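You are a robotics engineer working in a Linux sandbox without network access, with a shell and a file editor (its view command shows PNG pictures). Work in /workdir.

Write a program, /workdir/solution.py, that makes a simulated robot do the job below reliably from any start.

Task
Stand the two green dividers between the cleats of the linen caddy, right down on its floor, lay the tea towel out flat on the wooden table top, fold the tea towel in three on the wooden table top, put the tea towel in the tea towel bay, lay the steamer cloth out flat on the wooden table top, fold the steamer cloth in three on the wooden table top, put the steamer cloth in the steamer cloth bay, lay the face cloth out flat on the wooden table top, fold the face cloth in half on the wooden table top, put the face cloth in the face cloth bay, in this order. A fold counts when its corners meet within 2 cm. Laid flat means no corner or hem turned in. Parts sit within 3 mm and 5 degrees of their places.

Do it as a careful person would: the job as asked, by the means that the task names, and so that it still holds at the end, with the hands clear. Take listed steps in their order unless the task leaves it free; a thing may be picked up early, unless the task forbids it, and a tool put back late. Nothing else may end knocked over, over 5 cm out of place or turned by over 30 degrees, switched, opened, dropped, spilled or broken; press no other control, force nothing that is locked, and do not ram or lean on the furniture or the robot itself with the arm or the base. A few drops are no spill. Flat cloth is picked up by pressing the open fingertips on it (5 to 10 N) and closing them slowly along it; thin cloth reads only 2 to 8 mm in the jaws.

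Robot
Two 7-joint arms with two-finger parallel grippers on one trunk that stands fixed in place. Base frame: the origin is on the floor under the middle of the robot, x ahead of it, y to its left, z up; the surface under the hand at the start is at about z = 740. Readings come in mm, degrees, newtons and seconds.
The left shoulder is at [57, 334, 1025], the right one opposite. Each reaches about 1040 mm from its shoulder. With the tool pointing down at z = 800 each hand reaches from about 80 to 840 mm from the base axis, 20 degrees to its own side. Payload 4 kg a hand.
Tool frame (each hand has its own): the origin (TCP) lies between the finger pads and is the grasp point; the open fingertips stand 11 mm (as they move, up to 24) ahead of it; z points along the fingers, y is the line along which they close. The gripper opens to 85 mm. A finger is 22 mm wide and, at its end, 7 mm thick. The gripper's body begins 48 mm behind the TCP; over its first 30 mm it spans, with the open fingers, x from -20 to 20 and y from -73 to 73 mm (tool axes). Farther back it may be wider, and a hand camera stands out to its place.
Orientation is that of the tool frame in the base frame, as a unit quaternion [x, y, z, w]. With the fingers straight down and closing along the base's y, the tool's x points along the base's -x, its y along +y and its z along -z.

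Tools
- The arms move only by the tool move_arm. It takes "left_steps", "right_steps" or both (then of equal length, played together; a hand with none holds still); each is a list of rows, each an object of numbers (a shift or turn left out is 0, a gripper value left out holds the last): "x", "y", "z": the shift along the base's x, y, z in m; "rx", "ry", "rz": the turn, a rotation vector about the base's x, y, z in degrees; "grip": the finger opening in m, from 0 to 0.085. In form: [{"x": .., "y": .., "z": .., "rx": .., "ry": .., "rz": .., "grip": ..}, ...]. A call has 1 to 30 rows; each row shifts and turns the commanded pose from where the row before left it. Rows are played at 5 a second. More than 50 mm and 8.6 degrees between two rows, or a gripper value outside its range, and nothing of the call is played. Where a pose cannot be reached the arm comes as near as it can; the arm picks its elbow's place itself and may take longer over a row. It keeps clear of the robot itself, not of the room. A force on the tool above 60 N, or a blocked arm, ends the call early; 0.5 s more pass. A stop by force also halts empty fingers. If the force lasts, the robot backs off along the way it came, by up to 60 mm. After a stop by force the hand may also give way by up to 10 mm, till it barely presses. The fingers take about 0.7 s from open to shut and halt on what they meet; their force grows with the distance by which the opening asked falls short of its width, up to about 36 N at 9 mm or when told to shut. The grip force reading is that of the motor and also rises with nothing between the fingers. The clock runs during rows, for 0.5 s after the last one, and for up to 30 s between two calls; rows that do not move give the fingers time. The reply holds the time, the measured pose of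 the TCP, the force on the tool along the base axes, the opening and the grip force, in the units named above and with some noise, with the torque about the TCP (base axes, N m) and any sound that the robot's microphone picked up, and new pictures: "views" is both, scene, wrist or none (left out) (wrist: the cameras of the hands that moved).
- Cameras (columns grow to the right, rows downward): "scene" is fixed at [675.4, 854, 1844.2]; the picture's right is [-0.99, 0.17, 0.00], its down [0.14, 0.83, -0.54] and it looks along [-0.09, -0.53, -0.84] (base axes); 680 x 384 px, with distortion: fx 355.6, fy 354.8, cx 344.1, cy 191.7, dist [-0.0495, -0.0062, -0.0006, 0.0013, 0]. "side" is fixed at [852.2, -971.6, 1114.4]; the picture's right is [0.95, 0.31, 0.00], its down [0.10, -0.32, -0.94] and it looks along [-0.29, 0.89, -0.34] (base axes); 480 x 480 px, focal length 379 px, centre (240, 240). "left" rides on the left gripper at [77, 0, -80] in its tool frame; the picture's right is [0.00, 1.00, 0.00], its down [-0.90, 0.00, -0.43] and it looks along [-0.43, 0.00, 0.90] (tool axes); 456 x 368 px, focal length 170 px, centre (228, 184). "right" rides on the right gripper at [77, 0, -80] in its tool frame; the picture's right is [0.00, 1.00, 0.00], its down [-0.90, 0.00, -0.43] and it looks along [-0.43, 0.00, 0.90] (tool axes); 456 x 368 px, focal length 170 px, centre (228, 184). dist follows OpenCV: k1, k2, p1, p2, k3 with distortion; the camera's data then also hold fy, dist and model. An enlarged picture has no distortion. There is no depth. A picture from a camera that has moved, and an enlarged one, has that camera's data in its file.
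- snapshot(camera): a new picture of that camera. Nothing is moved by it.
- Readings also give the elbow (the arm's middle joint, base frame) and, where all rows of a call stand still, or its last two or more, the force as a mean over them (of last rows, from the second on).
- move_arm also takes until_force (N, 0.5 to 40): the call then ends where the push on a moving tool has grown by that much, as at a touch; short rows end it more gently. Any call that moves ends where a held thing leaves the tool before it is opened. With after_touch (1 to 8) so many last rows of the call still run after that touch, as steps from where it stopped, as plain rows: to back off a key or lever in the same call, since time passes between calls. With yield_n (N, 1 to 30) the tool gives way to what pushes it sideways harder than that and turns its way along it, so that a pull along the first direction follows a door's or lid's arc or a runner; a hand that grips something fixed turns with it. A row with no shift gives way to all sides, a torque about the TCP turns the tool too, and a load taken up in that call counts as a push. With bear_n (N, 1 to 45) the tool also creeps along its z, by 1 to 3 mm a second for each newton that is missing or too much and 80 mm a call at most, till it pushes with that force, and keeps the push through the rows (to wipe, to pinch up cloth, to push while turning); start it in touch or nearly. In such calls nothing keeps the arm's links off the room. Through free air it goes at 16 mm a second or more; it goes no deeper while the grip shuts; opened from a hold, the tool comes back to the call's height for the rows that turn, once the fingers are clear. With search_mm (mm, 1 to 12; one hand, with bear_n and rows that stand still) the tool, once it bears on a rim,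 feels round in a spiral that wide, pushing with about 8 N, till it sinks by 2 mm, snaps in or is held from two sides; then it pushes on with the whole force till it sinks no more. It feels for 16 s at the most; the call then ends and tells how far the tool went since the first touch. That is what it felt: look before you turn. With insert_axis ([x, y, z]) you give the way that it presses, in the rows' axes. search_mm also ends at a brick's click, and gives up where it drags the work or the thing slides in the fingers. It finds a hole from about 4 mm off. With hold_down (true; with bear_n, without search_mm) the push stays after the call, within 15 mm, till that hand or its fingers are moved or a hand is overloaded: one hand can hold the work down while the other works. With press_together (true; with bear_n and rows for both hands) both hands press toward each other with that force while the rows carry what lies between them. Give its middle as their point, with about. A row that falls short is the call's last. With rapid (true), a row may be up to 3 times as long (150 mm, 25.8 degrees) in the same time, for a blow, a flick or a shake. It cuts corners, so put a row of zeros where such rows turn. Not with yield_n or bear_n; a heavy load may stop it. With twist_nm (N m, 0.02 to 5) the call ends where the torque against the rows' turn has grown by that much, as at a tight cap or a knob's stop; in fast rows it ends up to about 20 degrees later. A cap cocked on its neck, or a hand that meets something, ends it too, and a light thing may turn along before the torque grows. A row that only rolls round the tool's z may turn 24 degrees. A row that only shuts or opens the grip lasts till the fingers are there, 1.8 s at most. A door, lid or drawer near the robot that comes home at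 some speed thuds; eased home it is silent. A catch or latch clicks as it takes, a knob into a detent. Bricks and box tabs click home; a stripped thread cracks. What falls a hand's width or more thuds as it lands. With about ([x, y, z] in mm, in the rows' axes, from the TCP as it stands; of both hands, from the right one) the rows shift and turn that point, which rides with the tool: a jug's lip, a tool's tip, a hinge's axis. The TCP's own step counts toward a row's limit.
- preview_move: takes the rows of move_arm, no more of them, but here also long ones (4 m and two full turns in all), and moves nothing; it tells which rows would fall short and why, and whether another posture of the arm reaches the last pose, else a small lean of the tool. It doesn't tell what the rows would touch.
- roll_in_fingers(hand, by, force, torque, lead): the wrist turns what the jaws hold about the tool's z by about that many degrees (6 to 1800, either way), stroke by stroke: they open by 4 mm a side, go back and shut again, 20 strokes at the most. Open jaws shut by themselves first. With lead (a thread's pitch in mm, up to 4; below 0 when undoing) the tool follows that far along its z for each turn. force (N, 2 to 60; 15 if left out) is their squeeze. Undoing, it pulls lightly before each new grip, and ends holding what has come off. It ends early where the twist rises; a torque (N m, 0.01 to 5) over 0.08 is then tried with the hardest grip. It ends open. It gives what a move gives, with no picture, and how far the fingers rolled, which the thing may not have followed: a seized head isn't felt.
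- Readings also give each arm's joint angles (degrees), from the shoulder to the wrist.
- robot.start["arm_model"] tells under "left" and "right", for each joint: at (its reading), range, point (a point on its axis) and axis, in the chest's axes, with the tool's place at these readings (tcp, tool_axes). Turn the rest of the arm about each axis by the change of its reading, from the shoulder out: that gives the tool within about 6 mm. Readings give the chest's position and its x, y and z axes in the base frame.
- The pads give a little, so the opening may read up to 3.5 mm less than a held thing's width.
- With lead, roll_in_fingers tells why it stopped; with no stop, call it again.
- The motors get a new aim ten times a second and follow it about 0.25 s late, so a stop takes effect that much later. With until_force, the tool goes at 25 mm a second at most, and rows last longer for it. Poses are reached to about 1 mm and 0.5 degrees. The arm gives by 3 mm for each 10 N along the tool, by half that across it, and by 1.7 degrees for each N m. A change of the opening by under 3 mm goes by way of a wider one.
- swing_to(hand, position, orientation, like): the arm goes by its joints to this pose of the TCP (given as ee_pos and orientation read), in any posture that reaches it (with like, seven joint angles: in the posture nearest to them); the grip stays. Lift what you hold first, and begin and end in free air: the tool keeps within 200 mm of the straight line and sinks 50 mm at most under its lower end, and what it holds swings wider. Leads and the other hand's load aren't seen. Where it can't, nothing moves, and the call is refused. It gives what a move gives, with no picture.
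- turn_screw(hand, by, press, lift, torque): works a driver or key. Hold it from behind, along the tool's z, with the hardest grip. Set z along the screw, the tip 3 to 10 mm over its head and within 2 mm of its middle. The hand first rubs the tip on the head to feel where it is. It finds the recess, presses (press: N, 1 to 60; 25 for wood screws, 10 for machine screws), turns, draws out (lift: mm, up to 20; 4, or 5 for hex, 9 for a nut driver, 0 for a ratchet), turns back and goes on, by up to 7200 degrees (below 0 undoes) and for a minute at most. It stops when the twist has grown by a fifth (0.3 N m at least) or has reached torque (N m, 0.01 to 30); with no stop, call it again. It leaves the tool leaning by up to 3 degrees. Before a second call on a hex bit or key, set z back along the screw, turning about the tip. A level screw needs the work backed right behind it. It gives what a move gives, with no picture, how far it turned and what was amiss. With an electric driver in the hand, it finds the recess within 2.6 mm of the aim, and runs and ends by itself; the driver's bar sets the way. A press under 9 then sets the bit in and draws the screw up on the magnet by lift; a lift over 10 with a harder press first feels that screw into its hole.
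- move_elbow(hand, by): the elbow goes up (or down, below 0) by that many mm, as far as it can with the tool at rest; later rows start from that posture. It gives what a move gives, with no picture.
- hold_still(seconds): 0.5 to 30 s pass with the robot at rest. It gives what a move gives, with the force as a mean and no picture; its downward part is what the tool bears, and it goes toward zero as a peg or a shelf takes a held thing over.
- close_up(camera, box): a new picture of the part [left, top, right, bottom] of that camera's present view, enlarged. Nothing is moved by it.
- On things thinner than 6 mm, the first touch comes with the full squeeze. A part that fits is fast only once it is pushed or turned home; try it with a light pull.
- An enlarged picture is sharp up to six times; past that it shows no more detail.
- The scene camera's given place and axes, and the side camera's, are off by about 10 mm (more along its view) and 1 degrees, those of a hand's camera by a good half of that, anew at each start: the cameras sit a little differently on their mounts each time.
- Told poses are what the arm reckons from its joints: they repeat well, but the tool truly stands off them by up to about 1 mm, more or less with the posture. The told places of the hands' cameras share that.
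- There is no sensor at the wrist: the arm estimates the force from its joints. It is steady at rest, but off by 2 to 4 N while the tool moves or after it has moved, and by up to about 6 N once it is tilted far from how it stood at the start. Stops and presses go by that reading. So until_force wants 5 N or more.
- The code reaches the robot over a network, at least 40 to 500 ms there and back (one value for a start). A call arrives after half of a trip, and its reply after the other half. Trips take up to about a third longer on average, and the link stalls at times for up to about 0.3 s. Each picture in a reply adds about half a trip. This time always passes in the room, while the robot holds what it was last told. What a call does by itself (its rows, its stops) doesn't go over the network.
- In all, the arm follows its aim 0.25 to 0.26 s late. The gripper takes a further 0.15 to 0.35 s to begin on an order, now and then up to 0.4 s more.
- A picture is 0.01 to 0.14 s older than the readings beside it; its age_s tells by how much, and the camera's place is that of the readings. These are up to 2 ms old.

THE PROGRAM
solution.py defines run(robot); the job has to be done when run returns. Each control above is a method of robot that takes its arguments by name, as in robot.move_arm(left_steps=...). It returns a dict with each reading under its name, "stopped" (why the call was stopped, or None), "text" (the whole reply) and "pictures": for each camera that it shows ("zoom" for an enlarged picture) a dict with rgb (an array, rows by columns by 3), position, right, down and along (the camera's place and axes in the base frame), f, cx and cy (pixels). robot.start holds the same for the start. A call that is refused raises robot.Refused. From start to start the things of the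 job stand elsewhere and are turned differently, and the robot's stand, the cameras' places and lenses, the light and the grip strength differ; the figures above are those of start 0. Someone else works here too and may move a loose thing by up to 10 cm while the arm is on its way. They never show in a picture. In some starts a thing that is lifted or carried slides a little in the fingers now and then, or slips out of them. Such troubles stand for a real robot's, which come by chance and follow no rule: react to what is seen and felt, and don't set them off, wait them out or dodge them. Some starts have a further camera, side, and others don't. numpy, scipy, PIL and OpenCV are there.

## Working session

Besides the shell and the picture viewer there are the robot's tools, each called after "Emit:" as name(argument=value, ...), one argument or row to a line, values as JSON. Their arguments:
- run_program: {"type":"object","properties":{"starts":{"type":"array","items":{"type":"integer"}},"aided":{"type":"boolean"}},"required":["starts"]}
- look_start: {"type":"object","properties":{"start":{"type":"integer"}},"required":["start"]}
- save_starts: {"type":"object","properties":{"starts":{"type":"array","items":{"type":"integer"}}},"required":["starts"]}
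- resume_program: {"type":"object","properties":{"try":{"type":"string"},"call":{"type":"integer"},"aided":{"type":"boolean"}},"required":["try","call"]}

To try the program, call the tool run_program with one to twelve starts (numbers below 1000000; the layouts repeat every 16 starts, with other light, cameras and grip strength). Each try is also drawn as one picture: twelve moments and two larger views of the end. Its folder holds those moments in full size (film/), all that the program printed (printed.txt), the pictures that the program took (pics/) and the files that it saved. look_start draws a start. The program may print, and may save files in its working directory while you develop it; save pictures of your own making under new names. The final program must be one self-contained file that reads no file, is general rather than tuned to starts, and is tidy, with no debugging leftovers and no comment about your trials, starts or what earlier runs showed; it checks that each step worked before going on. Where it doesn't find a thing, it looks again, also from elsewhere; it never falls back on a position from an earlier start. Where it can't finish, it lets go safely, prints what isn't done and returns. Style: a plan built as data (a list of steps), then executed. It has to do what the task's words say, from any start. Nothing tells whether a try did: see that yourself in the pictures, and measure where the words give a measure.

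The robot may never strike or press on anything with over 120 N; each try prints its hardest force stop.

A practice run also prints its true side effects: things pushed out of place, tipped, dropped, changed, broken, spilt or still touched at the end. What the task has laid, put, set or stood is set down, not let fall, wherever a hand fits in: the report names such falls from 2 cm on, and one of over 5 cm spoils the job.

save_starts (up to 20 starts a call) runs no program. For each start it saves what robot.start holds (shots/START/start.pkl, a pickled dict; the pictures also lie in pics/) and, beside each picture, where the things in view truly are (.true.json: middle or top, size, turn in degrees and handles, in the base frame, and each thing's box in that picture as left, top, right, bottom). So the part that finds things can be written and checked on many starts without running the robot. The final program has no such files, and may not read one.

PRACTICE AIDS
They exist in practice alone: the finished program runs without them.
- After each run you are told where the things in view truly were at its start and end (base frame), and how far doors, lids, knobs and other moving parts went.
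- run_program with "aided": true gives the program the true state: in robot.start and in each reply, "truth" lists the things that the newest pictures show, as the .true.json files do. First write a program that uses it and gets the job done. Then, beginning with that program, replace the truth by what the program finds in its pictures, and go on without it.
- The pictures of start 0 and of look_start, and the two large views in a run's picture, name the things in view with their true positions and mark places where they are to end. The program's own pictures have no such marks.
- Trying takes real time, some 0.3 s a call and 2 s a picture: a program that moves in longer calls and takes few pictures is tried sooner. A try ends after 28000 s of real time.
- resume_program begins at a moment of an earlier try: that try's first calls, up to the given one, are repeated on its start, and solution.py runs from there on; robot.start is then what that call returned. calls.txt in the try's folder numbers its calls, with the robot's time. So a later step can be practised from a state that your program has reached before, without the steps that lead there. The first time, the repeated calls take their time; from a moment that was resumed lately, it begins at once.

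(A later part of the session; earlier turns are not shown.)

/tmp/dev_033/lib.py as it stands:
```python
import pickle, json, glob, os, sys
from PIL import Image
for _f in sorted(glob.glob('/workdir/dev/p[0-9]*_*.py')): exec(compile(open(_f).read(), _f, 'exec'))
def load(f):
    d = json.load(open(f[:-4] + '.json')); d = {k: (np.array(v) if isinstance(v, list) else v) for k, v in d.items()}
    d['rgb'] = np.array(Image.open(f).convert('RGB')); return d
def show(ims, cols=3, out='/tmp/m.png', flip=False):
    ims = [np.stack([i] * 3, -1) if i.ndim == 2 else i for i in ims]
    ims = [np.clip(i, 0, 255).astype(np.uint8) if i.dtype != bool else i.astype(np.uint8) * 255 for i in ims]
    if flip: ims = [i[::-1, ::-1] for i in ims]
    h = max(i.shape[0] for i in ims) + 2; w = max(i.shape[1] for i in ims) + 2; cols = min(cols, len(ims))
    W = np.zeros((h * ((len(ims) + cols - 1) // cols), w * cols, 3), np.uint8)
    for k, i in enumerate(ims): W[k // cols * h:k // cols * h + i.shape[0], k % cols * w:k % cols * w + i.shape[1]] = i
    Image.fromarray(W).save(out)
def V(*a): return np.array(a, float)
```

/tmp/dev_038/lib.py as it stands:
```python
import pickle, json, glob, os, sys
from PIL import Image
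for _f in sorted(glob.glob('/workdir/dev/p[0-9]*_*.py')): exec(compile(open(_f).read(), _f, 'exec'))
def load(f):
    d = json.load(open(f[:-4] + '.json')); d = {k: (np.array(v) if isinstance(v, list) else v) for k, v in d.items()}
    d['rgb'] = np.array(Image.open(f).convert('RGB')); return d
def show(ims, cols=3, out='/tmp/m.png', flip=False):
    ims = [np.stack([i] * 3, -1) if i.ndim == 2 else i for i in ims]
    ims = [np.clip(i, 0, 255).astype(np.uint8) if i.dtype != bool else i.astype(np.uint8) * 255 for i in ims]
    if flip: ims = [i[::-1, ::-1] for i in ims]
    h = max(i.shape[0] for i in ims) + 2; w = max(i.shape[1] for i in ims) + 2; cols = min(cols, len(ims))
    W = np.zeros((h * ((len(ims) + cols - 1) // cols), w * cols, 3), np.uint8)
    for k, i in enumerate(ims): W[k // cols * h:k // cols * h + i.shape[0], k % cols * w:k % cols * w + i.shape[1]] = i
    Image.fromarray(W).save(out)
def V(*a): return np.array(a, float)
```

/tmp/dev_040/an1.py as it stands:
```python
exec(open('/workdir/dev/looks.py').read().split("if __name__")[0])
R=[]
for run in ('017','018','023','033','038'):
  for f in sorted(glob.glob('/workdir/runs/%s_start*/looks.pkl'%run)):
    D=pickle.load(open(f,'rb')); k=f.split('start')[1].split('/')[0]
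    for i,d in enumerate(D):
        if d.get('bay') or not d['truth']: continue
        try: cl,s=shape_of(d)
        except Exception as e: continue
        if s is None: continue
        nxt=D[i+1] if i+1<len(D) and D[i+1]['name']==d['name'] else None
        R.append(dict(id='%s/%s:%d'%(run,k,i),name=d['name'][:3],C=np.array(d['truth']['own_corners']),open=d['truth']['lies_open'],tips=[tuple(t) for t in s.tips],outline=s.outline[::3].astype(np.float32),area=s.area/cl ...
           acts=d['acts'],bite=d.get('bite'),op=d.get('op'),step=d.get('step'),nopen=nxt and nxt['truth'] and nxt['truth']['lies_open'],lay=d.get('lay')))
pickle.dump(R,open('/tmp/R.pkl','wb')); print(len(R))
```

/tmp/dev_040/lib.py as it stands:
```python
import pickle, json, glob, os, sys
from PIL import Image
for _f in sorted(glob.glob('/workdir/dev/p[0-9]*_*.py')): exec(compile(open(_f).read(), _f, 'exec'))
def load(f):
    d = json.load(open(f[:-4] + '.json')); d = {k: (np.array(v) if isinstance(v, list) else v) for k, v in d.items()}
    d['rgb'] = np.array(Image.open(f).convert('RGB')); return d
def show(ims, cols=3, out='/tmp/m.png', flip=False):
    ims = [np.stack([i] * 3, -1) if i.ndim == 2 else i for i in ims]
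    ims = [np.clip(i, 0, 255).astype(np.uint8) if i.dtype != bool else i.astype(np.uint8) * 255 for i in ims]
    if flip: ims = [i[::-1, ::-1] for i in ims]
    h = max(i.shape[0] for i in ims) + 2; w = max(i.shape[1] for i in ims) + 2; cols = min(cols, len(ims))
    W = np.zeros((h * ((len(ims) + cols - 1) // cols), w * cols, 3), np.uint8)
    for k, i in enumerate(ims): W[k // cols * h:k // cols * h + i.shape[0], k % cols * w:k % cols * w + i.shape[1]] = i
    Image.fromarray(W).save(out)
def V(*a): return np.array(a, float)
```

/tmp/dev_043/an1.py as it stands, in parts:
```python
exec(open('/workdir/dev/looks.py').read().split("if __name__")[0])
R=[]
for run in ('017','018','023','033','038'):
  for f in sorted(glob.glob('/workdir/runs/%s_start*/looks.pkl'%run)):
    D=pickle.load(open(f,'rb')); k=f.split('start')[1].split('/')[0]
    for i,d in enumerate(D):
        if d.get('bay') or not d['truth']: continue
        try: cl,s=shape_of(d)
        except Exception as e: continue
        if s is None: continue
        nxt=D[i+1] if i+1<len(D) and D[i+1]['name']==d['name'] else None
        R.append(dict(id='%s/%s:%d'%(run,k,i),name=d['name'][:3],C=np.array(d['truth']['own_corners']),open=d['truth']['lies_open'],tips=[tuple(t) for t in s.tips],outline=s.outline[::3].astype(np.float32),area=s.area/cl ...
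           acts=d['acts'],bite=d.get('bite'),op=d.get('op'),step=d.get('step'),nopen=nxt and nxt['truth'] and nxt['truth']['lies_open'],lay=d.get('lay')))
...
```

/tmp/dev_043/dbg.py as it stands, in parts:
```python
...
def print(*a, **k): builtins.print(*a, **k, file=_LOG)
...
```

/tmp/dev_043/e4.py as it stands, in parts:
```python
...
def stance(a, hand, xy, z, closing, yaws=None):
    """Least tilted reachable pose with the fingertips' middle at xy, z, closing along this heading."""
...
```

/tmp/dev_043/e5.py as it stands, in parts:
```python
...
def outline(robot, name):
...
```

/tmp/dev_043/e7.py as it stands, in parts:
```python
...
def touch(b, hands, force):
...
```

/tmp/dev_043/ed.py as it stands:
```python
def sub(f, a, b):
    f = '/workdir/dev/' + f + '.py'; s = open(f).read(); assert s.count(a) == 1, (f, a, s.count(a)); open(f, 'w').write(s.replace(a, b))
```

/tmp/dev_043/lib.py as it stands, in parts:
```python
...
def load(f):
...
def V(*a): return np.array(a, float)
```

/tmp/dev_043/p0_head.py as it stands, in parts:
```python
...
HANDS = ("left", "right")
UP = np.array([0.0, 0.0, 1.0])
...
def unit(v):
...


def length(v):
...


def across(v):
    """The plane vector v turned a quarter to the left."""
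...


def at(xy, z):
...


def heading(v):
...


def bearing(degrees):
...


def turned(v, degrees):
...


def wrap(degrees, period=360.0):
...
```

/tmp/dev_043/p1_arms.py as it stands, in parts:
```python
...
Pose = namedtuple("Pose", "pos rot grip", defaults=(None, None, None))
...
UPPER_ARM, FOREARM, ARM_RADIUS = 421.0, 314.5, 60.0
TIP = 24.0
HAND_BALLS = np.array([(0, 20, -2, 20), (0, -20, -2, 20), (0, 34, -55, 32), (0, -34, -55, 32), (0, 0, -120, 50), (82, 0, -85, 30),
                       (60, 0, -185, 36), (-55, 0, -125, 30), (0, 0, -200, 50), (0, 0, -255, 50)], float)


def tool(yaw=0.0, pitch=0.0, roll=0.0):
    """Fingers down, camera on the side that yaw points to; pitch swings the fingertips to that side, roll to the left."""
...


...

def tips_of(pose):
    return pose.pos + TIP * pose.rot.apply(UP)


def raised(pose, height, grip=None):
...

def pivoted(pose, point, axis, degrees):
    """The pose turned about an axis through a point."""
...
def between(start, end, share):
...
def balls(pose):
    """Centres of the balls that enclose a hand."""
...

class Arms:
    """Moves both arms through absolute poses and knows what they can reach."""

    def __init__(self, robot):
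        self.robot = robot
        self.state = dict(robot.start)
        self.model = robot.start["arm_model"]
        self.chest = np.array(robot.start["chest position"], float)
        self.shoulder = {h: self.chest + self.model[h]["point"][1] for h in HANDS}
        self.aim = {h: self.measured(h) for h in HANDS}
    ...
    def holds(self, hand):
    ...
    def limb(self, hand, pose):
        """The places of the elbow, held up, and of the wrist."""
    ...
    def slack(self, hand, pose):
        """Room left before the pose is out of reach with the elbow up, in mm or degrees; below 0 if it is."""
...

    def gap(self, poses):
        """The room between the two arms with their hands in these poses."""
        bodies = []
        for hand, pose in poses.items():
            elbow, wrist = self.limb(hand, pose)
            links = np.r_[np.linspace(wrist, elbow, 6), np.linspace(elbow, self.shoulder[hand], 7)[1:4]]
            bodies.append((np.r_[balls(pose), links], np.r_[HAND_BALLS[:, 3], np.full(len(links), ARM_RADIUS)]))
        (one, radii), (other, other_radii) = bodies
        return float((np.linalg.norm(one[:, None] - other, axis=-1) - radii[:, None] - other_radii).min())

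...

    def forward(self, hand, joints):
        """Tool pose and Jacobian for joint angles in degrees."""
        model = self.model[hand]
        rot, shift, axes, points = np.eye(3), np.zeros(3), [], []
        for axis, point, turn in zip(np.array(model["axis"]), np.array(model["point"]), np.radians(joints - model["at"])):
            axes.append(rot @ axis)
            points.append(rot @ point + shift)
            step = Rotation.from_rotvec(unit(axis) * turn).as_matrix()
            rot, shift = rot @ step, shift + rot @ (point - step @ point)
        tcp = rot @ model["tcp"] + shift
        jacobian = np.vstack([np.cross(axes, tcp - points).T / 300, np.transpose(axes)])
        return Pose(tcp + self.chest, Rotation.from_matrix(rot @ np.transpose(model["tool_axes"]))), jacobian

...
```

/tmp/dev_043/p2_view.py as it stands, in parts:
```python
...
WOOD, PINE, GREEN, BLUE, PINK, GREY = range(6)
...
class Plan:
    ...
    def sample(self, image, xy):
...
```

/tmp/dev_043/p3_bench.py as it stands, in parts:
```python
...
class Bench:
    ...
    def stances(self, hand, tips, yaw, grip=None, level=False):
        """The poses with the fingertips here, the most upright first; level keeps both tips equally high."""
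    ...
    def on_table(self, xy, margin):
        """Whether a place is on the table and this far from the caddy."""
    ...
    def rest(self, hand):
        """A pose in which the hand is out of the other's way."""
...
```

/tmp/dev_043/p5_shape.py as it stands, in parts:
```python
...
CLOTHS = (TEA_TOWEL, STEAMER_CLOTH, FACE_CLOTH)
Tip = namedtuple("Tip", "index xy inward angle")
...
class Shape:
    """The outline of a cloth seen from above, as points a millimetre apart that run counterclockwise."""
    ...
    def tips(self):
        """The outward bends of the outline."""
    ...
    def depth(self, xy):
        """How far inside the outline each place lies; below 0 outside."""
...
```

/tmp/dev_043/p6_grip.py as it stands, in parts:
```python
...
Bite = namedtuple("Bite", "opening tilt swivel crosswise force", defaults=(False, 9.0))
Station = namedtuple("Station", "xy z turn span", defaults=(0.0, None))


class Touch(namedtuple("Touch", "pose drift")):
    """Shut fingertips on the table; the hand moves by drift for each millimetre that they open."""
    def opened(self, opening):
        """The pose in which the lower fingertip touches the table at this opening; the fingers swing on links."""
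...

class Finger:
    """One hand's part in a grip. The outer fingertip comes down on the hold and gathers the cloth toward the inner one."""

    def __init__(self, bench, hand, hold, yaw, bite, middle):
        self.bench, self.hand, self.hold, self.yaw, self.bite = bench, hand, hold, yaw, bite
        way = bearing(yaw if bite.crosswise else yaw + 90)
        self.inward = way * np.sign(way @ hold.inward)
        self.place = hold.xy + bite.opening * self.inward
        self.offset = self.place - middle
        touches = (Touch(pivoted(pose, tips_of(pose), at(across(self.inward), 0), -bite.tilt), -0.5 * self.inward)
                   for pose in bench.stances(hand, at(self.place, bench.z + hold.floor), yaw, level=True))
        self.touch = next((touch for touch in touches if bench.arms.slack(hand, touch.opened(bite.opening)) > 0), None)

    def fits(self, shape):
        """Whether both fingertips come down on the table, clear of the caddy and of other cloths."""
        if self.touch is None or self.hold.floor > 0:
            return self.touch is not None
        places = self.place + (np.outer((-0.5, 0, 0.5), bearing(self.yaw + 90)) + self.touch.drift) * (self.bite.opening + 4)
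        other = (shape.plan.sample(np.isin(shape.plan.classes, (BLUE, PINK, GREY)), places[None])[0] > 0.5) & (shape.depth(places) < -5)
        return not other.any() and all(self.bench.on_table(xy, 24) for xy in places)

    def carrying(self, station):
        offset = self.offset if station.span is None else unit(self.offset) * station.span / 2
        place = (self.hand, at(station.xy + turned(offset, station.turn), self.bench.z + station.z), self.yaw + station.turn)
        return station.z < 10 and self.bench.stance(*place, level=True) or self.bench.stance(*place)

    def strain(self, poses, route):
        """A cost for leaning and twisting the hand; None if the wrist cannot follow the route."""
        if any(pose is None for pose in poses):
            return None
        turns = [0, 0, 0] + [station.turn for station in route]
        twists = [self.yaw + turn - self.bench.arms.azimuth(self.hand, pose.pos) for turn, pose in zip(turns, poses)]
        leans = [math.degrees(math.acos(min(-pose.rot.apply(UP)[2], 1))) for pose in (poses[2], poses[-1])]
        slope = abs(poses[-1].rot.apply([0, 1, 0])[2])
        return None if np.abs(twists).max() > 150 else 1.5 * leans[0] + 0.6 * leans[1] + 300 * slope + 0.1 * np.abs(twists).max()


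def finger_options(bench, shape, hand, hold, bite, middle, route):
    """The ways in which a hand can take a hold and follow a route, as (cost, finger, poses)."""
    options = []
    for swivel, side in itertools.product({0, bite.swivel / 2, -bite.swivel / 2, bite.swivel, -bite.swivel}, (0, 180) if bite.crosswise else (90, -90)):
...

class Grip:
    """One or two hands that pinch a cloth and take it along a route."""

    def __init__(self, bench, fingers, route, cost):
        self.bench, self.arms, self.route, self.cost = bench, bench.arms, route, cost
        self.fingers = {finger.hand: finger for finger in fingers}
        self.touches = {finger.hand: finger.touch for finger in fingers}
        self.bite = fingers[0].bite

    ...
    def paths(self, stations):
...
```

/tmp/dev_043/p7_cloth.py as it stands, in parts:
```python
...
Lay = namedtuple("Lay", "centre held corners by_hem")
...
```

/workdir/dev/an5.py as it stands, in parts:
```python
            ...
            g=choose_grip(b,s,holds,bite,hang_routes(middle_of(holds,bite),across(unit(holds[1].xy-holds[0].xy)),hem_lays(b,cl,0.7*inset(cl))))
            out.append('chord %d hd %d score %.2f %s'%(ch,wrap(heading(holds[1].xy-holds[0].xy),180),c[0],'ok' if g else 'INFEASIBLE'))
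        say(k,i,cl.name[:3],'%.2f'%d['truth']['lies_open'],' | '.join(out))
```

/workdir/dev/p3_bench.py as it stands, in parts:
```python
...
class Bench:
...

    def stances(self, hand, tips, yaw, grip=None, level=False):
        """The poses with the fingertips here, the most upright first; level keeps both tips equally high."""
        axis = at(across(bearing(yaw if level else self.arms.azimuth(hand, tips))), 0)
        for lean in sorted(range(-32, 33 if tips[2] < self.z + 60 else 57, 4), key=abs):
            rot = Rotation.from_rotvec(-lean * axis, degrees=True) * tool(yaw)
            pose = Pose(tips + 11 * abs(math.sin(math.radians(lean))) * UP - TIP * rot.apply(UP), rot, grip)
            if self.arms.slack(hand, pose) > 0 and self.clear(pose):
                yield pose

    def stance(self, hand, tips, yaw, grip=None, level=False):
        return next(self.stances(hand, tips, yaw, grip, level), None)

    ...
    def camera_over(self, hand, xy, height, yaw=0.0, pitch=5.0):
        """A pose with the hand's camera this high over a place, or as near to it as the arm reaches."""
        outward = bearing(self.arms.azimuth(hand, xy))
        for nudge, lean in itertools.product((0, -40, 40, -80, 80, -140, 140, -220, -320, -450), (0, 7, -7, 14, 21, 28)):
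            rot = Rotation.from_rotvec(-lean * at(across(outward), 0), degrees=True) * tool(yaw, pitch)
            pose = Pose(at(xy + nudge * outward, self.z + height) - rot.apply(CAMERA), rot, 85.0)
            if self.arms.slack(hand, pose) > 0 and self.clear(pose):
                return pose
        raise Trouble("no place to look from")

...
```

View /tmp/m.png

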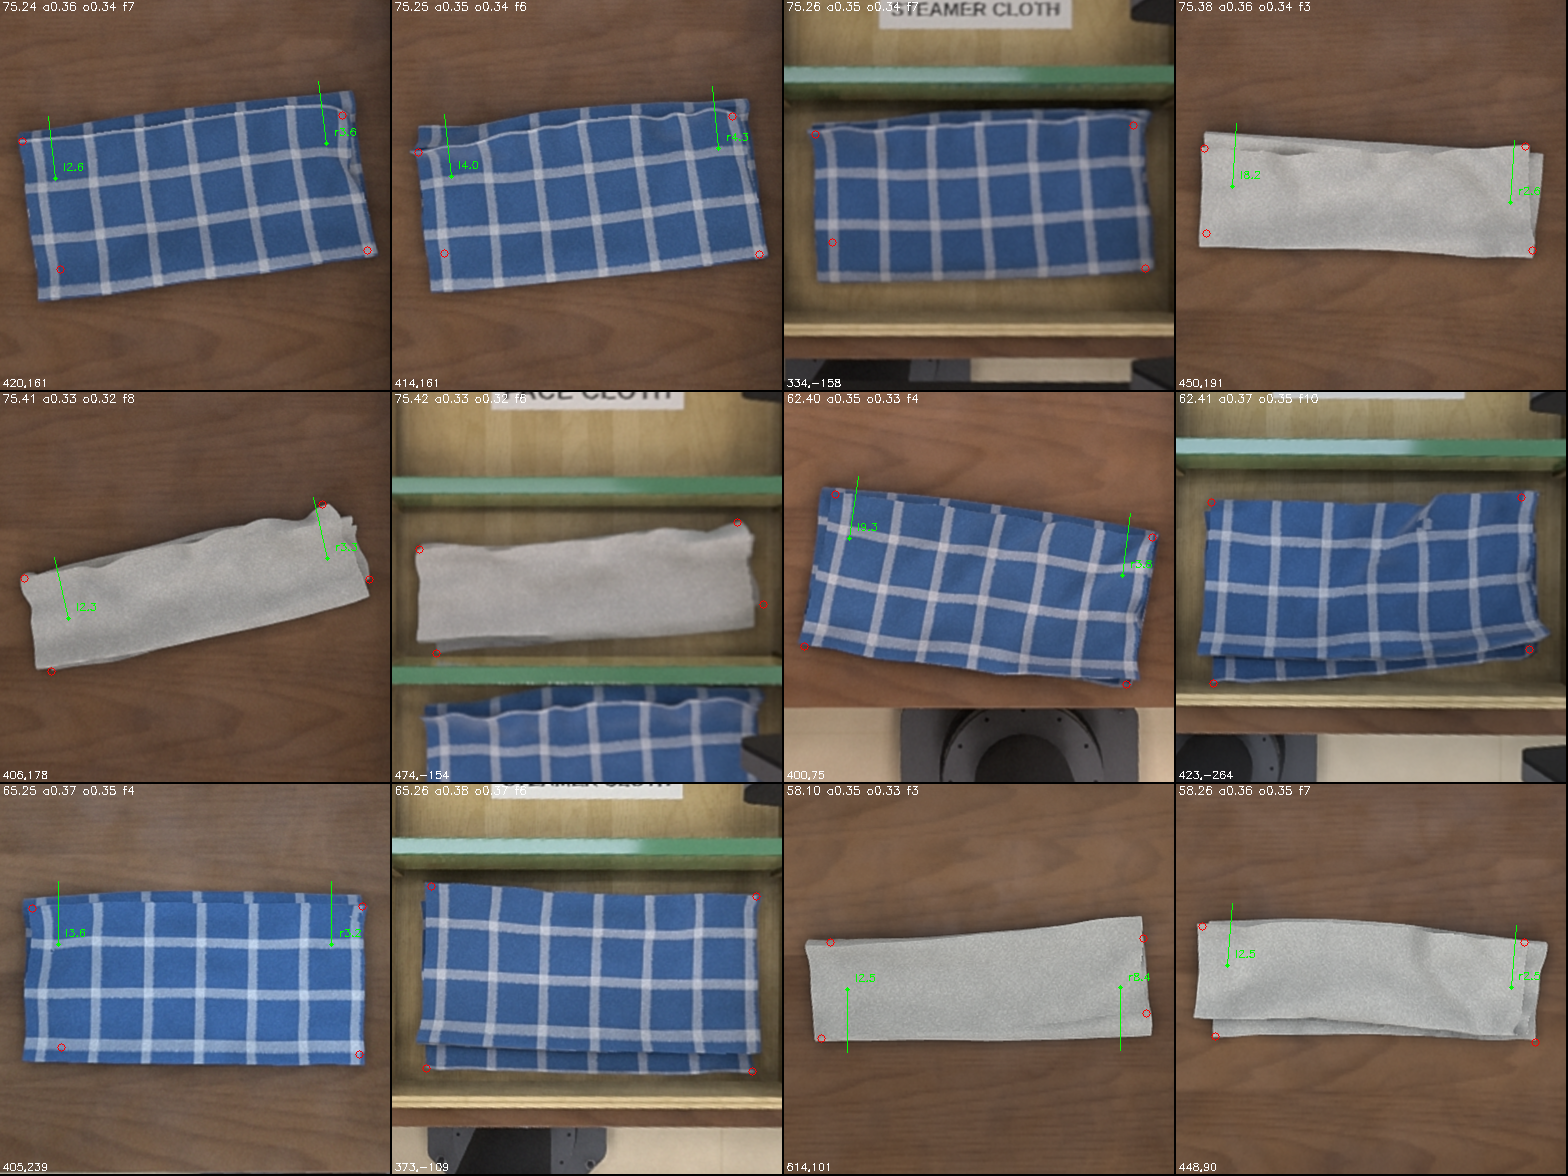

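```bash
cd /workdir; cat > /tmp/e1.py <<'E'
exec(open('/workdir/dev/ed.py').read())
sub('p1_arms','''                       (60, 0, -185, 36), (-55, 0, -125, 30), (0, 0, -200, 50), (0, 0, -255, 50)], float)
''','''                       (60, 0, -185, 36), (-55, 0, -125, 30), (0, 0, -200, 50), (0, 0, -255, 50)], float)
BODY_RADII = np.r_[HAND_BALLS[:, 3], np.full(9, ARM_RADIUS)]
''')
sub('p1_arms','''class Arms:
''','''def room(one, other):
    """The least room between two arms, given as the centres of their balls at the same moments."""
    return float((np.linalg.norm(one[:, :, None] - other[:, None], axis=-1) - BODY_RADII[:, None] - BODY_RADII).min())


class Arms:
''')
s=open('/workdir/dev/p1_arms.py').read()
a=s.index('    def gap(self, poses):'); b=s.index('    def forward(')
s=s[:a]+'''    def body(self, hand, pose):
        """Centres of the balls that enclose a hand and its arm."""
        elbow, wrist = self.limb(hand, pose)
        return np.r_[balls(pose), np.linspace(wrist, elbow, 6), np.linspace(elbow, self.shoulder[hand], 7)[1:4]]

    def sweep(self, hand, poses):
        """The balls of an arm at three moments of each leg of a path."""
        return np.array([self.body(hand, between(*leg, share)) for leg in itertools.pairwise(poses) for share in (1 / 3, 2 / 3, 1)])

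    def gap(self, poses):
        """The room between the two arms with their hands in these poses."""
        return room(*(self.body(hand, pose)[None] for hand, pose in poses.items()))

    def path_gap(self, paths):
        """The least room between the arms while both hands run through their poses in step."""
        return room(*(self.sweep(hand, poses) for hand, poses in paths.items()))

'''+s[b:]
open('/workdir/dev/p1_arms.py','w').write(s)
sub('p3_bench','''    def stances(self, hand, tips, yaw, grip=None, level=False):
        """The poses with the fingertips here, the most upright first; level keeps both tips equally high."""''','''    def stances(self, hand, tips, yaw, grip=None, level=False, pitch=0.0):
        """The poses with the fingertips here, the nearest to this yaw and pitch first; level keeps both tips equally high."""''')
sub('p3_bench','''degrees=True) * tool(yaw)
            pose = Pose(tips + 11 * abs(math.sin(math.radians(lean))) * UP - TIP * rot.apply(UP), rot, grip)''','''degrees=True) * tool(yaw, pitch)
            pose = Pose(tips + 11 * math.sin(slant(rot)) * UP - TIP * rot.apply(UP), rot, grip)''')
sub('p3_bench','''    def stance(self, hand, tips, yaw, grip=None, level=False):
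        return next(self.stances(hand, tips, yaw, grip, level), None)''','''    def stance(self, hand, tips, yaw, grip=None, level=False, pitch=0.0):
        return next(self.stances(hand, tips, yaw, grip, level, pitch), None)''')
sub('p1_arms','''def tips_of(pose):''','''def slant(rot):
    """How far the fingers point off straight down, in radians."""
    return math.acos(min(-rot.apply(UP)[2], 1))


def tips_of(pose):''')
s=open('/workdir/dev/p6_grip.py').read()
a=s.index('class Finger:'); b=s.index('class Grip:')
s=s[:a]+'''class Finger:
    """One hand's part in a grip. The outer fingertip comes down on the hold and gathers the cloth toward the inner one."""

    def __init__(self, bench, hand, hold, yaw, bite, middle, splay):
        self.bench, self.hand, self.hold, self.yaw, self.bite = bench, hand, hold, yaw, bite
        way = bearing(yaw if bite.crosswise else yaw + 90)
        self.inward = way * np.sign(way @ hold.inward)
        self.place = hold.xy + bite.opening * self.inward
        self.offset = self.place - middle
        self.pitch = -math.copysign(splay, bearing(yaw) @ self.offset)
        touches = (Touch(pivoted(pose, tips_of(pose), at(across(self.inward), 0), -bite.tilt), -0.5 * self.inward)
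                   for pose in bench.stances(hand, at(self.place, bench.z + hold.floor), yaw, level=True, pitch=self.pitch))
        self.touch = next((touch for touch in touches if bench.arms.slack(hand, touch.opened(bite.opening)) > 0), None)
        self.poses = []

    def fits(self, shape):
        """Whether both fingertips come down on the table, clear of the caddy and of other cloths."""
        if self.touch is None or self.hold.floor > 0:
            return self.touch is not None
        places = self.place + (np.outer((-0.5, 0, 0.5), bearing(self.yaw + 90)) + self.touch.drift) * (self.bite.opening + 4)
        other = (shape.plan.sample(np.isin(shape.plan.classes, (BLUE, PINK, GREY)), places[None])[0] > 0.5) & (shape.depth(places) < -5)
        return not other.any() and all(self.bench.on_table(xy, 24) for xy in places)

    def carrying(self, station):
        offset = self.offset if station.span is None else unit(self.offset) * station.span / 2
        place = (self.hand, at(station.xy + turned(offset, station.turn), self.bench.z + station.z), self.yaw + station.turn)
        return station.z < 10 and self.bench.stance(*place, level=True, pitch=self.pitch) or self.bench.stance(*place, pitch=self.pitch)

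    def strain(self, route):
        """Plan the poses for a route and give a cost for leaning and twisting the hand; None if the wrist cannot follow."""
        wide = self.touch.opened(self.bite.opening)
        self.poses = [raised(wide, 60), wide, self.touch.opened(0), *map(self.carrying, route)]
        if any(pose is None for pose in self.poses):
            return None
        turns = [0, 0, 0] + [station.turn for station in route]
        twist = max(abs(self.yaw + turn - self.bench.arms.azimuth(self.hand, pose.pos)) for turn, pose in zip(turns, self.poses))
        first, last = (math.degrees(slant(pose.rot)) for pose in (wide, self.poses[-1]))
        return None if twist > 150 else 1.5 * first + 0.6 * last + 300 * abs(self.poses[-1].rot.apply([0, 1, 0])[2]) + 0.1 * twist

    @cached_property
    def sweep(self):
        return self.bench.arms.sweep(self.hand, self.poses)


def finger_options(bench, shape, hand, hold, bite, middle, route, splay):
    """The ways in which a hand can take a hold and follow a route, as (cost, finger)."""
    options, azimuth = [], bench.arms.azimuth(hand, hold.xy)
    swivels = {share * bite.swivel for share in (0, 0.5, -0.5, 1, -1)}
    for swivel, side in itertools.product(swivels, (0, 180) if bite.crosswise else (90, -90)):
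        yaw = azimuth + wrap(heading(hold.inward) + swivel + side - azimuth)
        if abs(yaw + route[-1].turn - bench.arms.azimuth(hand, route[-1].xy)) < 170:
            finger = Finger(bench, hand, hold, yaw, bite, middle, splay)
            if finger.fits(shape) and (strain := finger.strain(route)) is not None:
                options.append((strain + 0.8 * abs(swivel), finger))
    return options


def middle_of(holds, bite):
    """The point between the hands once they have shut on these holds."""
    return np.mean([hold.xy + bite.opening * hold.inward for hold in holds], 0)


def choose_grip(bench, shape, holds, bite, routes=None):
    """The easiest way to take these holds and follow one of the (cost, stations) routes; two hands lean apart if they must."""
    middle = middle_of(holds, bite)
    routes = routes or [(0, [Station(middle, 50)])]
    resting = {hand: bench.arms.body(hand, bench.rest(hand))[None] for hand in HANDS}
    for splay in SPLAYS[:1] if len(holds) == 1 else SPLAYS:
        grips = []
        for (route_cost, route), hands in itertools.product(routes, itertools.permutations(HANDS, len(holds))):
            leftward = (holds[0].xy - holds[-1].xy) * (1 if hands[0] == "left" else -1)
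            if all(turned(unit(leftward), turn)[1] > -0.4 for turn in [0] + [station.turn for station in route]):
                options = [finger_options(bench, shape, hand, hold, bite, middle, route, splay) for hand, hold in zip(hands, holds)]
                grips += [Grip(bench, fingers, route, route_cost + sum(costs)) for costs, fingers in (zip(*c) for c in itertools.product(*options))]
        for grip in sorted(grips, key=lambda grip: grip.cost):
            if room(*(grip.fingers[hand].sweep if hand in grip.fingers else resting[hand] for hand in HANDS)) > 8:
                return grip
        if not grips:
            break
    return None


'''+s[b:]
s=s.replace('''Station = namedtuple("Station", "xy z turn span", defaults=(0.0, None))
''','''Station = namedtuple("Station", "xy z turn span", defaults=(0.0, None))
SPLAYS = (0.0, 7.0, 14.0, 22.0)
''')
open('/workdir/dev/p6_grip.py','w').write(s)
E
python3 /tmp/e1.py; sed -i "s/'ok' if g else 'INFEASIBLE'/'ok%d c%d'%(abs(g.fingers['left'].pitch),g.cost) if g else 'INFEASIBLE'/" dev/an5.py; time python3 dev/an5.py > /tmp/an5.txt; grep -o -E "ok[0-9]+|INFEASIBLE|nocand" /tmp/an5.txt | sort | uniq -c; grep INFEAS /tmp/an5.txt | awk '$2>0' | cut -c1-170
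```

```text
     33 INFEASIBLE
     31 nocand
     12 ok0
     17 ok14
      9 ok22
     36 ok7
62 17 tea 0.47 chord 237 hd 27 score 2.70 ok7 c46 | chord 216 hd -82 score 1.77 INFEASIBLE
64 1 ste 0.32 chord 210 hd 87 score 1.88 INFEASIBLE
64 12 fac 0.48 chord 208 hd -47 score 2.11 INFEASIBLE
64 20 fac 0.30 chord 158 hd 21 score 1.21 INFEASIBLE
64 21 fac 0.32 chord 164 hd 23 score 1.16 INFEASIBLE
65 1 fac 0.32 chord 158 hd -62 score 1.94 INFEASIBLE | chord 167 hd 15 score 1.51 INFEASIBLE
65 11 tea 0.46 chord 156 hd -69 score 2.11 ok14 c80 | chord 369 hd 3 score 2.09 INFEASIBLE
67 11 fac 0.42 chord 142 hd -18 score 1.71 INFEASIBLE
67 12 fac 0.42 chord 142 hd -18 score 1.79 INFEASIBLE
71 1 fac 0.38 chord 181 hd -11 score 1.95 INFEASIBLE | chord 206 hd -56 score 1.57 INFEASIBLE
71 8 fac 0.93 chord 218 hd 82 score 2.50 INFEASIBLE | chord 237 hd -6 score 2.81 ok7 c56
71 9 fac 0.49 chord 209 hd -12 score 1.62 ok7 c94 | chord 144 hd 21 score 1.14 INFEASIBLE
71 35 tea 0.53 chord 144 hd -74 score 2.16 INFEASIBLE | chord 389 hd -1 score 2.06 INFEASIBLE
72 4 tea 0.35 chord 239 hd -5 score 1.94 INFEASIBLE | chord 261 hd -2 score 1.53 INFEASIBLE
75 3 tea 0.41 chord 376 hd -3 score 1.88 INFEASIBLE
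75 8 tea 0.38 chord 336 hd -13 score 1.65 INFEASIBLE
77 2 fac 0.40 chord 215 hd 53 score 1.70 ok7 c61 | chord 140 hd -22 score 1.32 INFEASIBLE
77 31 fac 0.53 chord 139 hd -27 score 1.55 INFEASIBLE | chord 205 hd 51 score 1.73 ok7 c72
real	0m53.953s
user	0m50.765s
sys	0m0.889s
```

```bash
cd /workdir; sed -i "s/('017','018','023','033','038')/('017','018','023','033','038','043')/" dev/an1.py; time python3 dev/an1.py; cat > dev/an6.py <<'E'
import pickle,numpy as np,collections
R=pickle.load(open('/tmp/R.pkl','rb')); L=np.linalg.norm
S=collections.defaultdict(list)
for r in R:
    if not r['acts'] or not r['nopen'] or r['step'] not in ('lay_flat',None): continue
    acts,op,res=r['acts'][0]
    if op<30 or r['op'] not in (None,'hang_by_tip','hang_by_hem','hang_by_tip_side') or min(res)<0.5 or r['open']>0.88: continue
    if r['op'] is None and r['open']>0.8: continue
    C=r['C'][:,:2]; face=r['name']=='fac'; ks=[]; tags=[]
    for (h,xy,inw),o in zip(acts,res):
        tip=xy-inw*(op+15); d=L(C-tip,axis=1); near=(d<30).sum()
        tags.append('CC' if near>1 else 'C' if d.min()<22 else 'n'); ks.append(d.argmin())
    key='+'.join(sorted(tags))
    if tags==['C','C']: key+=' adj' if (ks[0]-ks[1])%2 else ' diag'
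    S[key,r['name']].append((r['open'],r['nopen']))
    S[key,'all'].append((r['open'],r['nopen']))
for k in sorted(S):
    v=np.array(S[k])
    if len(v)>=3: print(k,len(v),'%.2f->%.2f'%tuple(v.mean(0)),'>.65: %.2f >.85: %.2f'%((v[:,1]>.65).mean(),(v[:,1]>.85).mean()))
E
python3 dev/an6.py
```

```text
1811
('C', 'all') 308 0.44->0.50 >.65: 0.12 >.85: 0.01
('C', 'fac') 123 0.49->0.53 >.65: 0.15 >.85: 0.02
('C', 'ste') 76 0.39->0.51 >.65: 0.20 >.85: 0.01
('C', 'tea') 109 0.42->0.45 >.65: 0.03 >.85: 0.00
('C+C adj', 'all') 146 0.64->0.79 >.65: 0.72 >.85: 0.57
('C+C adj', 'fac') 43 0.65->0.77 >.65: 0.60 >.85: 0.53
('C+C adj', 'ste') 54 0.66->0.83 >.65: 0.78 >.85: 0.67
('C+C adj', 'tea') 49 0.62->0.77 >.65: 0.76 >.85: 0.49
('C+C diag', 'all') 6 0.47->0.55 >.65: 0.00 >.85: 0.00
('C+C diag', 'fac') 3 0.48->0.53 >.65: 0.00 >.85: 0.00
('C+CC', 'all') 11 0.50->0.56 >.65: 0.09 >.85: 0.09
('C+CC', 'fac') 11 0.50->0.56 >.65: 0.09 >.85: 0.09
('C+n', 'all') 89 0.53->0.66 >.65: 0.55 >.85: 0.13
('C+n', 'fac') 14 0.51->0.62 >.65: 0.36 >.85: 0.29
('C+n', 'ste') 21 0.57->0.70 >.65: 0.71 >.85: 0.10
('C+n', 'tea') 54 0.52->0.65 >.65: 0.54 >.85: 0.11
('CC', 'all') 7 0.39->0.45 >.65: 0.00 >.85: 0.00
('CC', 'fac') 3 0.45->0.49 >.65: 0.00 >.85: 0.00
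('CC', 'tea') 3 0.39->0.42 >.65: 0.00 >.85: 0.00
('CC+CC', 'all') 6 0.50->0.50 >.65: 0.00 >.85: 0.00
('CC+CC', 'fac') 6 0.50->0.50 >.65: 0.00 >.85: 0.00
('n', 'all') 208 0.41->0.43 >.65: 0.02 >.85: 0.00
('n', 'fac') 60 0.44->0.49 >.65: 0.03 >.85: 0.00
('n', 'ste') 35 0.35->0.41 >.65: 0.03 >.85: 0.00
('n', 'tea') 113 0.41->0.41 >.65: 0.01 >.85: 0.00
('n+n', 'all') 117 0.50->0.64 >.65: 0.46 >.85: 0.15
('n+n', 'fac') 26 0.50->0.55 >.65: 0.12 >.85: 0.00
('n+n', 'ste') 25 0.50->0.68 >.65: 0.56 >.85: 0.28
('n+n', 'tea') 66 0.51->0.66 >.65: 0.56 >.85: 0.17
real	1m58.361s
user	1m45.104s
sys	0m7.278s
```

```bash
cd /workdir; python3 -c "import sklearn" 2>&1 | tail -1; cat > dev/an7.py <<'E'
exec(open('/workdir/dev/lib.py').read())
from scipy.optimize import minimize
R=pickle.load(open('/tmp/R.pkl','rb')); CL={c.name[:3]:c for c in CLOTHS}
class S_:
    def __init__(s,r):
        o=r['outline'].astype(float); n=len(o)*3; t=np.arange(n)/3; ring=np.vstack([o,o[:1]])
        s.outline=np.transpose([np.interp(t,np.arange(len(ring)),ring[:,k]) for k in (0,1)]); s.tips=[Tip(*t) for t in r['tips']]
        m=cv2.moments(np.float32(o)); s.centre=V(m['m10'],m['m01'])/m['m00']; s.area=m['m00']
    stretch_of=Shape.stretch_of
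def fit(X,y,l2=0.3,w0=None):
    X=np.array(X,float); y=np.array(y,float)
    f=lambda w:(np.logaddexp(0,X@w).sum()-y@(X@w)+l2*w@w/2, X.T@(1/(1+np.exp(-X@w))-y)+l2*w)
    w=minimize(f,np.zeros(X.shape[1]),jac=True).x; z=X@w
    return w,(np.logaddexp(0,z)-y*z).mean()
ST=[]
for r in R:
    if r['open']>0.93 or r['step'] not in ('lay_flat',None) or len(r['tips'])<2: continue
    s=S_(r); C=r['C'][:,:2]; P=np.array([t.xy for t in s.tips]); d=np.linalg.norm(P[:,None]-C,axis=-1)
    lay=r['lay'] and len(r['lay'])==4 and Lay(*r['lay'])
    if lay and length(s.centre-lay.centre)>130: lay=None
    ST.append(dict(r=r,s=s,cl=CL[r['name']],k=d.argmin(1),on=(d.min(1)<16)&((d<32).sum(1)==1),lay=lay or None))
def tipf(st,t):
    s,cl,lay=st['s'],st['cl'],st['lay']; f={}
    f['1']=1; f['ang']=math.exp(-((t.angle-88)/17)**2); f['ang2']=math.exp(-((t.angle-80)/35)**2); f['blunt']=(t.angle>120); f['sharp']=t.angle<55
    n=len(s.outline)
    for R_ in (10,40,70):
        a,b=s.outline[(t.index+R_)%n]-t.xy,s.outline[(t.index-R_)%n]-t.xy; A=(heading(b)-heading(a))%360
        f['a%d'%R_]=math.exp(-((A-(100 if R_==10 else 90))/15)**2)
        if R_==10: f['round']=(A-t.angle)/30
    f['far']=length(t.xy-s.centre)/cl.width
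    f['face']=cl.thickness>3; f['area']=s.area/cl.length/cl.width
    f['trail']=f['held']=f['heldc']=f['back']=0
    if lay:
        held=np.array(lay.held); P=np.array([u.xy for u in s.tips]); dist=np.linalg.norm(P[:,None]-held,axis=-1)
        me=np.linalg.norm(held-t.xy,axis=1)
        if dist.min(0).max()<50:
            way=unit(held.mean(0)-lay.centre); back=(held.mean(0)-P)@way
            f['back']=((held.mean(0)-t.xy)@way/back.max()).clip(0,1)**2
            f['trail']=float(np.allclose(P[back.argmax()],t.xy))
            f['held']=float(me.min()<50); f['heldc']=float(any(np.allclose(P[k],t.xy) and c for k,c in zip(dist.argmin(0),lay.corners)))
    return f
if __name__=='__main__':
    F=[tipf(st,t) for st in ST for t in st['s'].tips]; y=np.concatenate([st['on'] for st in ST]); print(len(ST),len(F),y.mean(),np.mean([st['lay'] is not None for st in ST]))
    sel=['1']
    for _ in range(9):
        res=sorted((fit([[f[k] for k in sel+[c]] for f in F],y)[1],c) for c in F[0] if c not in sel); sel.append(res[0][1])
        w,l=fit([[f[k] for k in sel] for f in F],y); print('%.3f'%l,dict(zip(sel,w.round(1).tolist())))
E
time python3 dev/an7.py
```

```text
ModuleNotFoundError: No module named 'sklearn'
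1142 7005 0.396859386152748 0.7373029772329247
0.512 {'1': -1.6, 'a10': 3.3}
0.492 {'1': -3.3, 'a10': 3.2, 'far': 2.9}
0.481 {'1': -2.6, 'a10': 2.6, 'far': 2.6, 'blunt': -1.0}
0.474 {'1': -2.6, 'a10': 2.8, 'far': 2.4, 'blunt': -0.8, 'sharp': 2.1}
0.467 {'1': -2.9, 'a10': 2.7, 'far': 1.4, 'blunt': -0.9, 'sharp': 2.4, 'area': 1.7}
0.463 {'1': -3.7, 'a10': 2.3, 'far': 1.2, 'blunt': -0.1, 'sharp': 2.9, 'area': 1.8, 'ang2': 1.5}
0.455 {'1': -3.9, 'a10': 1.6, 'far': 1.4, 'blunt': -0.2, 'sharp': 3.7, 'area': 1.7, 'ang2': 2.6, 'round': -0.8}
0.451 {'1': -3.8, 'a10': 1.6, 'far': 1.2, 'blunt': -0.2, 'sharp': 3.7, 'area': 1.7, 'ang2': 2.6, 'round': -0.8, 'trail': 0.7}
0.449 {'1': -4.1, 'a10': 1.5, 'far': 1.1, 'blunt': 0.0, 'sharp': 3.8, 'area': 1.7, 'ang2': 3.9, 'round': -0.9, 'trail': 0.7, 'ang': -1.0}
real	0m2.782s
user	0m2.460s
sys	0m0.107s
```

```bash
cd /workdir; cat > dev/an8.py <<'E'
exec(open('/workdir/dev/an7.py').read().split("if __name__")[0])
def pairf(st,i,j):
    s,cl=st['s'],st['cl']; a,b=s.tips[i],s.tips[j]; fa,fb=st['F'][i],st['F'][j]
    chord,run=length(b.xy-a.xy),(b.index-a.index)%len(s.outline)
    if not(125<chord<cl.length+60 and run<1.9*chord and run<len(s.outline)/2): return None
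    off=-(s.stretch_of(a.index,a.index+run)-a.xy)@across(unit(b.xy-a.xy))
    f={'1':1,'out':off.max()/chord,'in':-off.min()/chord,'straight':math.exp(-(np.abs(off).max()/(0.12*chord))**2),'slack':run/chord-1,
       'whole':max(w*math.exp(-((chord-side+6)/16)**2) for side,w in ((cl.width,1),(cl.length,1))),
       'wholerun':max(w*math.exp(-((run-side)/25)**2) for side,w in ((cl.width,1),(cl.length,1))),
       'reach':min(chord/cl.width,1),'long':chord>cl.width+10,'toolong':chord>cl.length+8,'area':fa['area'],'face':fa['face']}
    for k in ('a10','ang','ang2','far','trail','held','heldc','back','sharp','blunt','a40'): f[k]=fa[k]+fb[k]
    f['min10']=min(fa['a10'],fb['a10']); f['bothheld']=fa['held']*fb['held']; f['ht']=fa['held']*fb['trail']+fb['held']*fa['trail']
    f['ht1']=f['ht']*(bool(st['lay']) and not st['lay'].by_hem)
    n=unit(b.xy-a.xy); f['bis']=math.exp(-(wrap(heading(a.inward)-heading(n)-45)/25)**2)+math.exp(-(wrap(heading(b.inward)-heading(n)-135)/25)**2)
    f['depth']=((s.outline-a.xy)@across(n)).max()/cl.length
    return f
PP=[]
for st in ST:
    st['F']=[tipf(st,t) for t in st['s'].tips]; st['P']=[]
    for i,j in itertools.permutations(range(len(st['F'])),2):
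        f=pairf(st,i,j)
        if f:
            adj=bool(st['on'][i] and st['on'][j] and (st['k'][i]-st['k'][j])%2); st['P'].append((f,adj,i,j)); PP.append((f,adj))
def top1(score):
    hit=[max(st['P'],key=lambda p:score(p[0]))[1] for st in ST if any(p[1] for p in st['P'])]
    return np.mean(hit),len(hit)
if __name__=='__main__':
    y=[p[1] for p in PP]; print(len(PP),np.mean(y))
    sel=['1']
    for _ in range(10):
        res=sorted((fit([[p[0][k] for k in sel+[c]] for p in PP],y)[1],c) for c in PP[0][0] if c not in sel); sel.append(res[0][1])
        w,l=fit([[p[0][k] for k in sel] for p in PP],y); print('%.3f'%l,'top1 %.2f/%d'%top1(lambda f:sum(f[k]*x for k,x in zip(sel,w))),dict(zip(sel,w.round(1).tolist())))
    X,Y=[],[]
    for st in ST:
        r=st['r']
        if not r['acts'] or not r['nopen'] or r['op'] not in (None,'hang_by_hem'): continue
        acts,op,res=r['acts'][0]
        if len(acts)<2 or op<30 or min(res)<0.5 or r['open']>0.85: continue
        P=np.array([t.xy for t in st['s'].tips]); ks=[np.linalg.norm(P-(xy-inw*(op+15)),axis=1) for h,xy,inw in acts]
        if max(k.min() for k in ks)>30: continue
        for f,adj,i,j in st['P']:
            if {i,j}=={k.argmin() for k in ks}: X.append(dict(f,adj=adj)); Y.append(r['nopen']); break
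    print(len(X)); Y=np.array(Y)
    for start in (['1','area'],['1','area','adj']):
      sel=list(start)
      for _ in range(7):
        def ls(sel):
            A=np.array([[f[k] for k in sel] for f in X],float); w=np.linalg.lstsq(A,Y,rcond=None)[0]; return (A@w-Y).std(),w
        sel.append(min((ls(sel+[c])[0],c) for c in X[0] if c not in sel and c!='adj')[1]); e,w=ls(sel)
      print('%.3f'%e,dict(zip(sel,w.round(2).tolist())))
E
time python3 dev/an8.py
```

```text
12778 0.10040694944435749
0.262 top1 0.58/669 {'1': -4.2, 'a10': 2.2}
0.230 top1 0.65/669 {'1': -3.1, 'a10': 2.1, 'out': -8.3}
0.208 top1 0.72/669 {'1': -3.9, 'a10': 2.1, 'out': -7.3, 'wholerun': 2.0}
0.201 top1 0.74/669 {'1': -5.4, 'a10': 2.0, 'out': -5.8, 'wholerun': 2.0, 'depth': 2.2}
0.196 top1 0.75/669 {'1': -5.2, 'a10': 2.1, 'out': -5.5, 'wholerun': 1.8, 'depth': 2.0, 'toolong': -2.4}
0.193 top1 0.74/669 {'1': -5.8, 'a10': 1.5, 'out': -5.2, 'wholerun': 1.8, 'depth': 1.9, 'toolong': -2.4, 'ang2': 1.0}
0.191 top1 0.74/669 {'1': -5.3, 'a10': 0.6, 'out': -5.2, 'wholerun': 1.8, 'depth': 1.9, 'toolong': -2.5, 'ang2': 0.9, 'min10': 1.8}
0.190 top1 0.73/669 {'1': -5.6, 'a10': 0.6, 'out': -4.7, 'wholerun': 1.7, 'depth': 1.1, 'toolong': -2.7, 'ang2': 1.0, 'min10': 1.8, 'area': 1.4}
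0.188 top1 0.74/669 {'1': -5.7, 'a10': 0.6, 'out': -5.0, 'wholerun': 1.7, 'depth': 1.0, 'toolong': -2.6, 'ang2': 1.0, 'min10': 1.8, 'area': 1.8, 'held': -0.4}
0.187 top1 0.75/669 {'1': -5.9, 'a10': 0.5, 'out': -4.8, 'wholerun': 1.7, 'depth': 1.0, 'toolong': -2.6, 'ang2': 1.2, 'min10': 1.8, 'area': 1.9, 'held': -0.4, 'sharp': 1.1}
363
0.167 {'1': 0.44, 'area': 0.31, 'depth': 0.39, 'face': -0.08, 'heldc': -0.06, 'long': 0.09, 'blunt': -0.04, 'straight': -0.15, 'slack': -0.53}
0.166 {'1': 0.45, 'area': 0.27, 'adj': 0.06, 'face': -0.07, 'depth': 0.37, 'heldc': -0.08, 'long': 0.1, 'straight': -0.18, 'slack': -0.59, 'bothheld': 0.08}
real	0m16.106s
user	0m23.158s
sys	0m0.138s
```

```bash
cd /workdir; cat > /tmp/adjf.py <<'E'
import pickle,numpy as np,re
R=pickle.load(open('/tmp/R.pkl','rb')); L=np.linalg.norm; out=[]
for r in R:
    if not r['acts'] or not r['nopen'] or r['op']!='hang_by_hem' or r['id'][:3]<'033': continue
    acts,op,res=r['acts'][0]; C=r['C'][:,:2]
    d=[L(C-(xy-inw*(op+15)),axis=1) for h,xy,inw in acts]
    if min(res)>0.5 and all(x.min()<22 and (x<30).sum()==1 for x in d) and (d[0].argmin()-d[1].argmin())%2 and r['nopen']<0.85:
        run,k,i=re.split('[/:]',r['id']); log=open('/workdir/runs/%s_start%s/log.txt'%(run,k)).read(); part=log[log.index('LOOK %s '%i):log.index('LOOK %d '%(int(i)+1))]
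        if 'TROUBLE' in part: continue
        out.append('%s/%s:%s-%d'%(run,k,i,int(i)+1)); print(r['id'],r['name'],res,re.findall(r'SPAN.*',part),re.findall(r'turn -?\d+',part)[:1],r['open'],r['nopen'])
open('/tmp/args','w').write(' '.join(out))
E
python3 /tmp/adjf.py; S=200 H=230 python3 dev/looks.py 8 $(cut -d' ' -f1-28 /tmp/args)
```

```text
033/33:20 ste [2.6, 4.3] ['SPAN 179 198'] ['turn -69'] 0.62 0.79
033/34:11 ste [2.7, 2.4] ['SPAN 187 196'] ['turn -3'] 0.38 0.69
033/34:12 ste [1.9, 2.7] ['SPAN 185 198'] ['turn -30'] 0.69 0.71
033/34:13 ste [1.9, 2.4] ['SPAN 175 183'] ['turn 33'] 0.71 0.73
033/34:19 ste [2.4, 1.9] ['SPAN 175 182'] ['turn -8'] 0.38 0.73
033/35:29 ste [2.0, 2.3] ['SPAN 180 197'] ['turn 4'] 0.4 0.63
033/35:31 ste [2.9, 2.0] ['SPAN 159 178'] ['turn -50'] 0.54 0.53
033/35:33 ste [3.2, 2.0] ['SPAN 159 192'] ['turn 10'] 0.57 0.55
033/36:3 tea [5.9, 7.9] ['SPAN 213 232'] ['turn -96'] 0.39 0.51
033/36:35 ste [2.4, 2.0] ['SPAN 179 187'] ['turn 0'] 0.41 0.61
033/38:29 ste [1.6, 2.3] ['SPAN 181 197'] ['turn 0'] 0.4 0.57
033/40:7 ste [8.4, 2.1] ['SPAN 176 178'] ['turn 1'] 0.37 0.54
033/40:17 fac [4.9, 8.4] ['SPAN 137 168'] ['turn -55'] 0.44 0.47
033/46:29 tea [3.1, 3.1] ['SPAN 288 301'] ['turn -67'] 0.69 0.77
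033/46:31 tea [3.1, 3.1] ['SPAN 274 288'] ['turn -76'] 0.75 0.79
038/47:12 fac [12.5, 6.8] ['SPAN 142 160'] ['turn -13'] 0.42 0.43
038/47:19 fac [7.5, 7.5] ['SPAN 152 162'] ['turn -13'] 0.52 0.57
038/47:21 fac [4.7, 7.3] ['SPAN 160 162'] ['turn -11'] 0.59 0.6
038/47:23 fac [4.7, 8.1] ['SPAN 153 162'] ['turn -1'] 0.6 0.6
038/49:3 ste [8.9, 2.0] ['SPAN 141 148'] ['turn -35'] 0.51 0.81
038/56:2 fac [6.4, 4.8] ['SPAN 138 155'] ['turn -30'] 0.55 0.8
038/56:27 fac [9.6, 4.4] ['SPAN 129 154'] ['turn 8'] 0.45 0.49
038/62:3 fac [8.0, 5.1] ['SPAN 149 163'] ['turn -28'] 0.56 0.84
038/62:20 fac [4.8, 8.3] ['SPAN 148 162'] ['turn 28'] 0.58 0.84
038/62:33 fac [6.4, 6.4] ['SPAN 148 159'] ['turn 11'] 0.54 0.53
043/65:12 tea [3.6, 2.5] ['SPAN 138 164'] ['turn -25'] 0.43 0.62
043/65:13 tea [8.4, 2.9] ['SPAN 276 329'] ['turn 85'] 0.62 0.82
043/68:19 tea [4.1, 2.9] ['SPAN 233 244'] ['turn -84'] 0.35 0.46
043/68:23 tea [2.9, 1.9] ['SPAN 193 313'] ['turn -56'] 0.43 0.71
043/69:2 tea [6.5, 2.5] ['SPAN 245 309'] ['turn 71'] 0.4 0.4
043/69:21 ste [2.5, 2.2] ['SPAN 181 188'] ['turn -10'] 0.38 0.6
043/71:38 tea [3.2, 2.4] ['SPAN 292 310'] ['turn 57'] 0.56 0.84
043/72:2 tea [3.5, 1.9] ['SPAN 160 231'] ['turn 55'] 0.37 0.53
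043/77:14 fac [8.8, 4.8] ['SPAN 152 175'] ['turn 54'] 0.57 0.63
043/77:15 fac [8.8, 8.0] ['SPAN 141 173'] ['turn -1'] 0.63 0.65
043/77:26 fac [5.6, 6.8] ['SPAN 164 178'] ['turn 3'] 0.53 0.56
```

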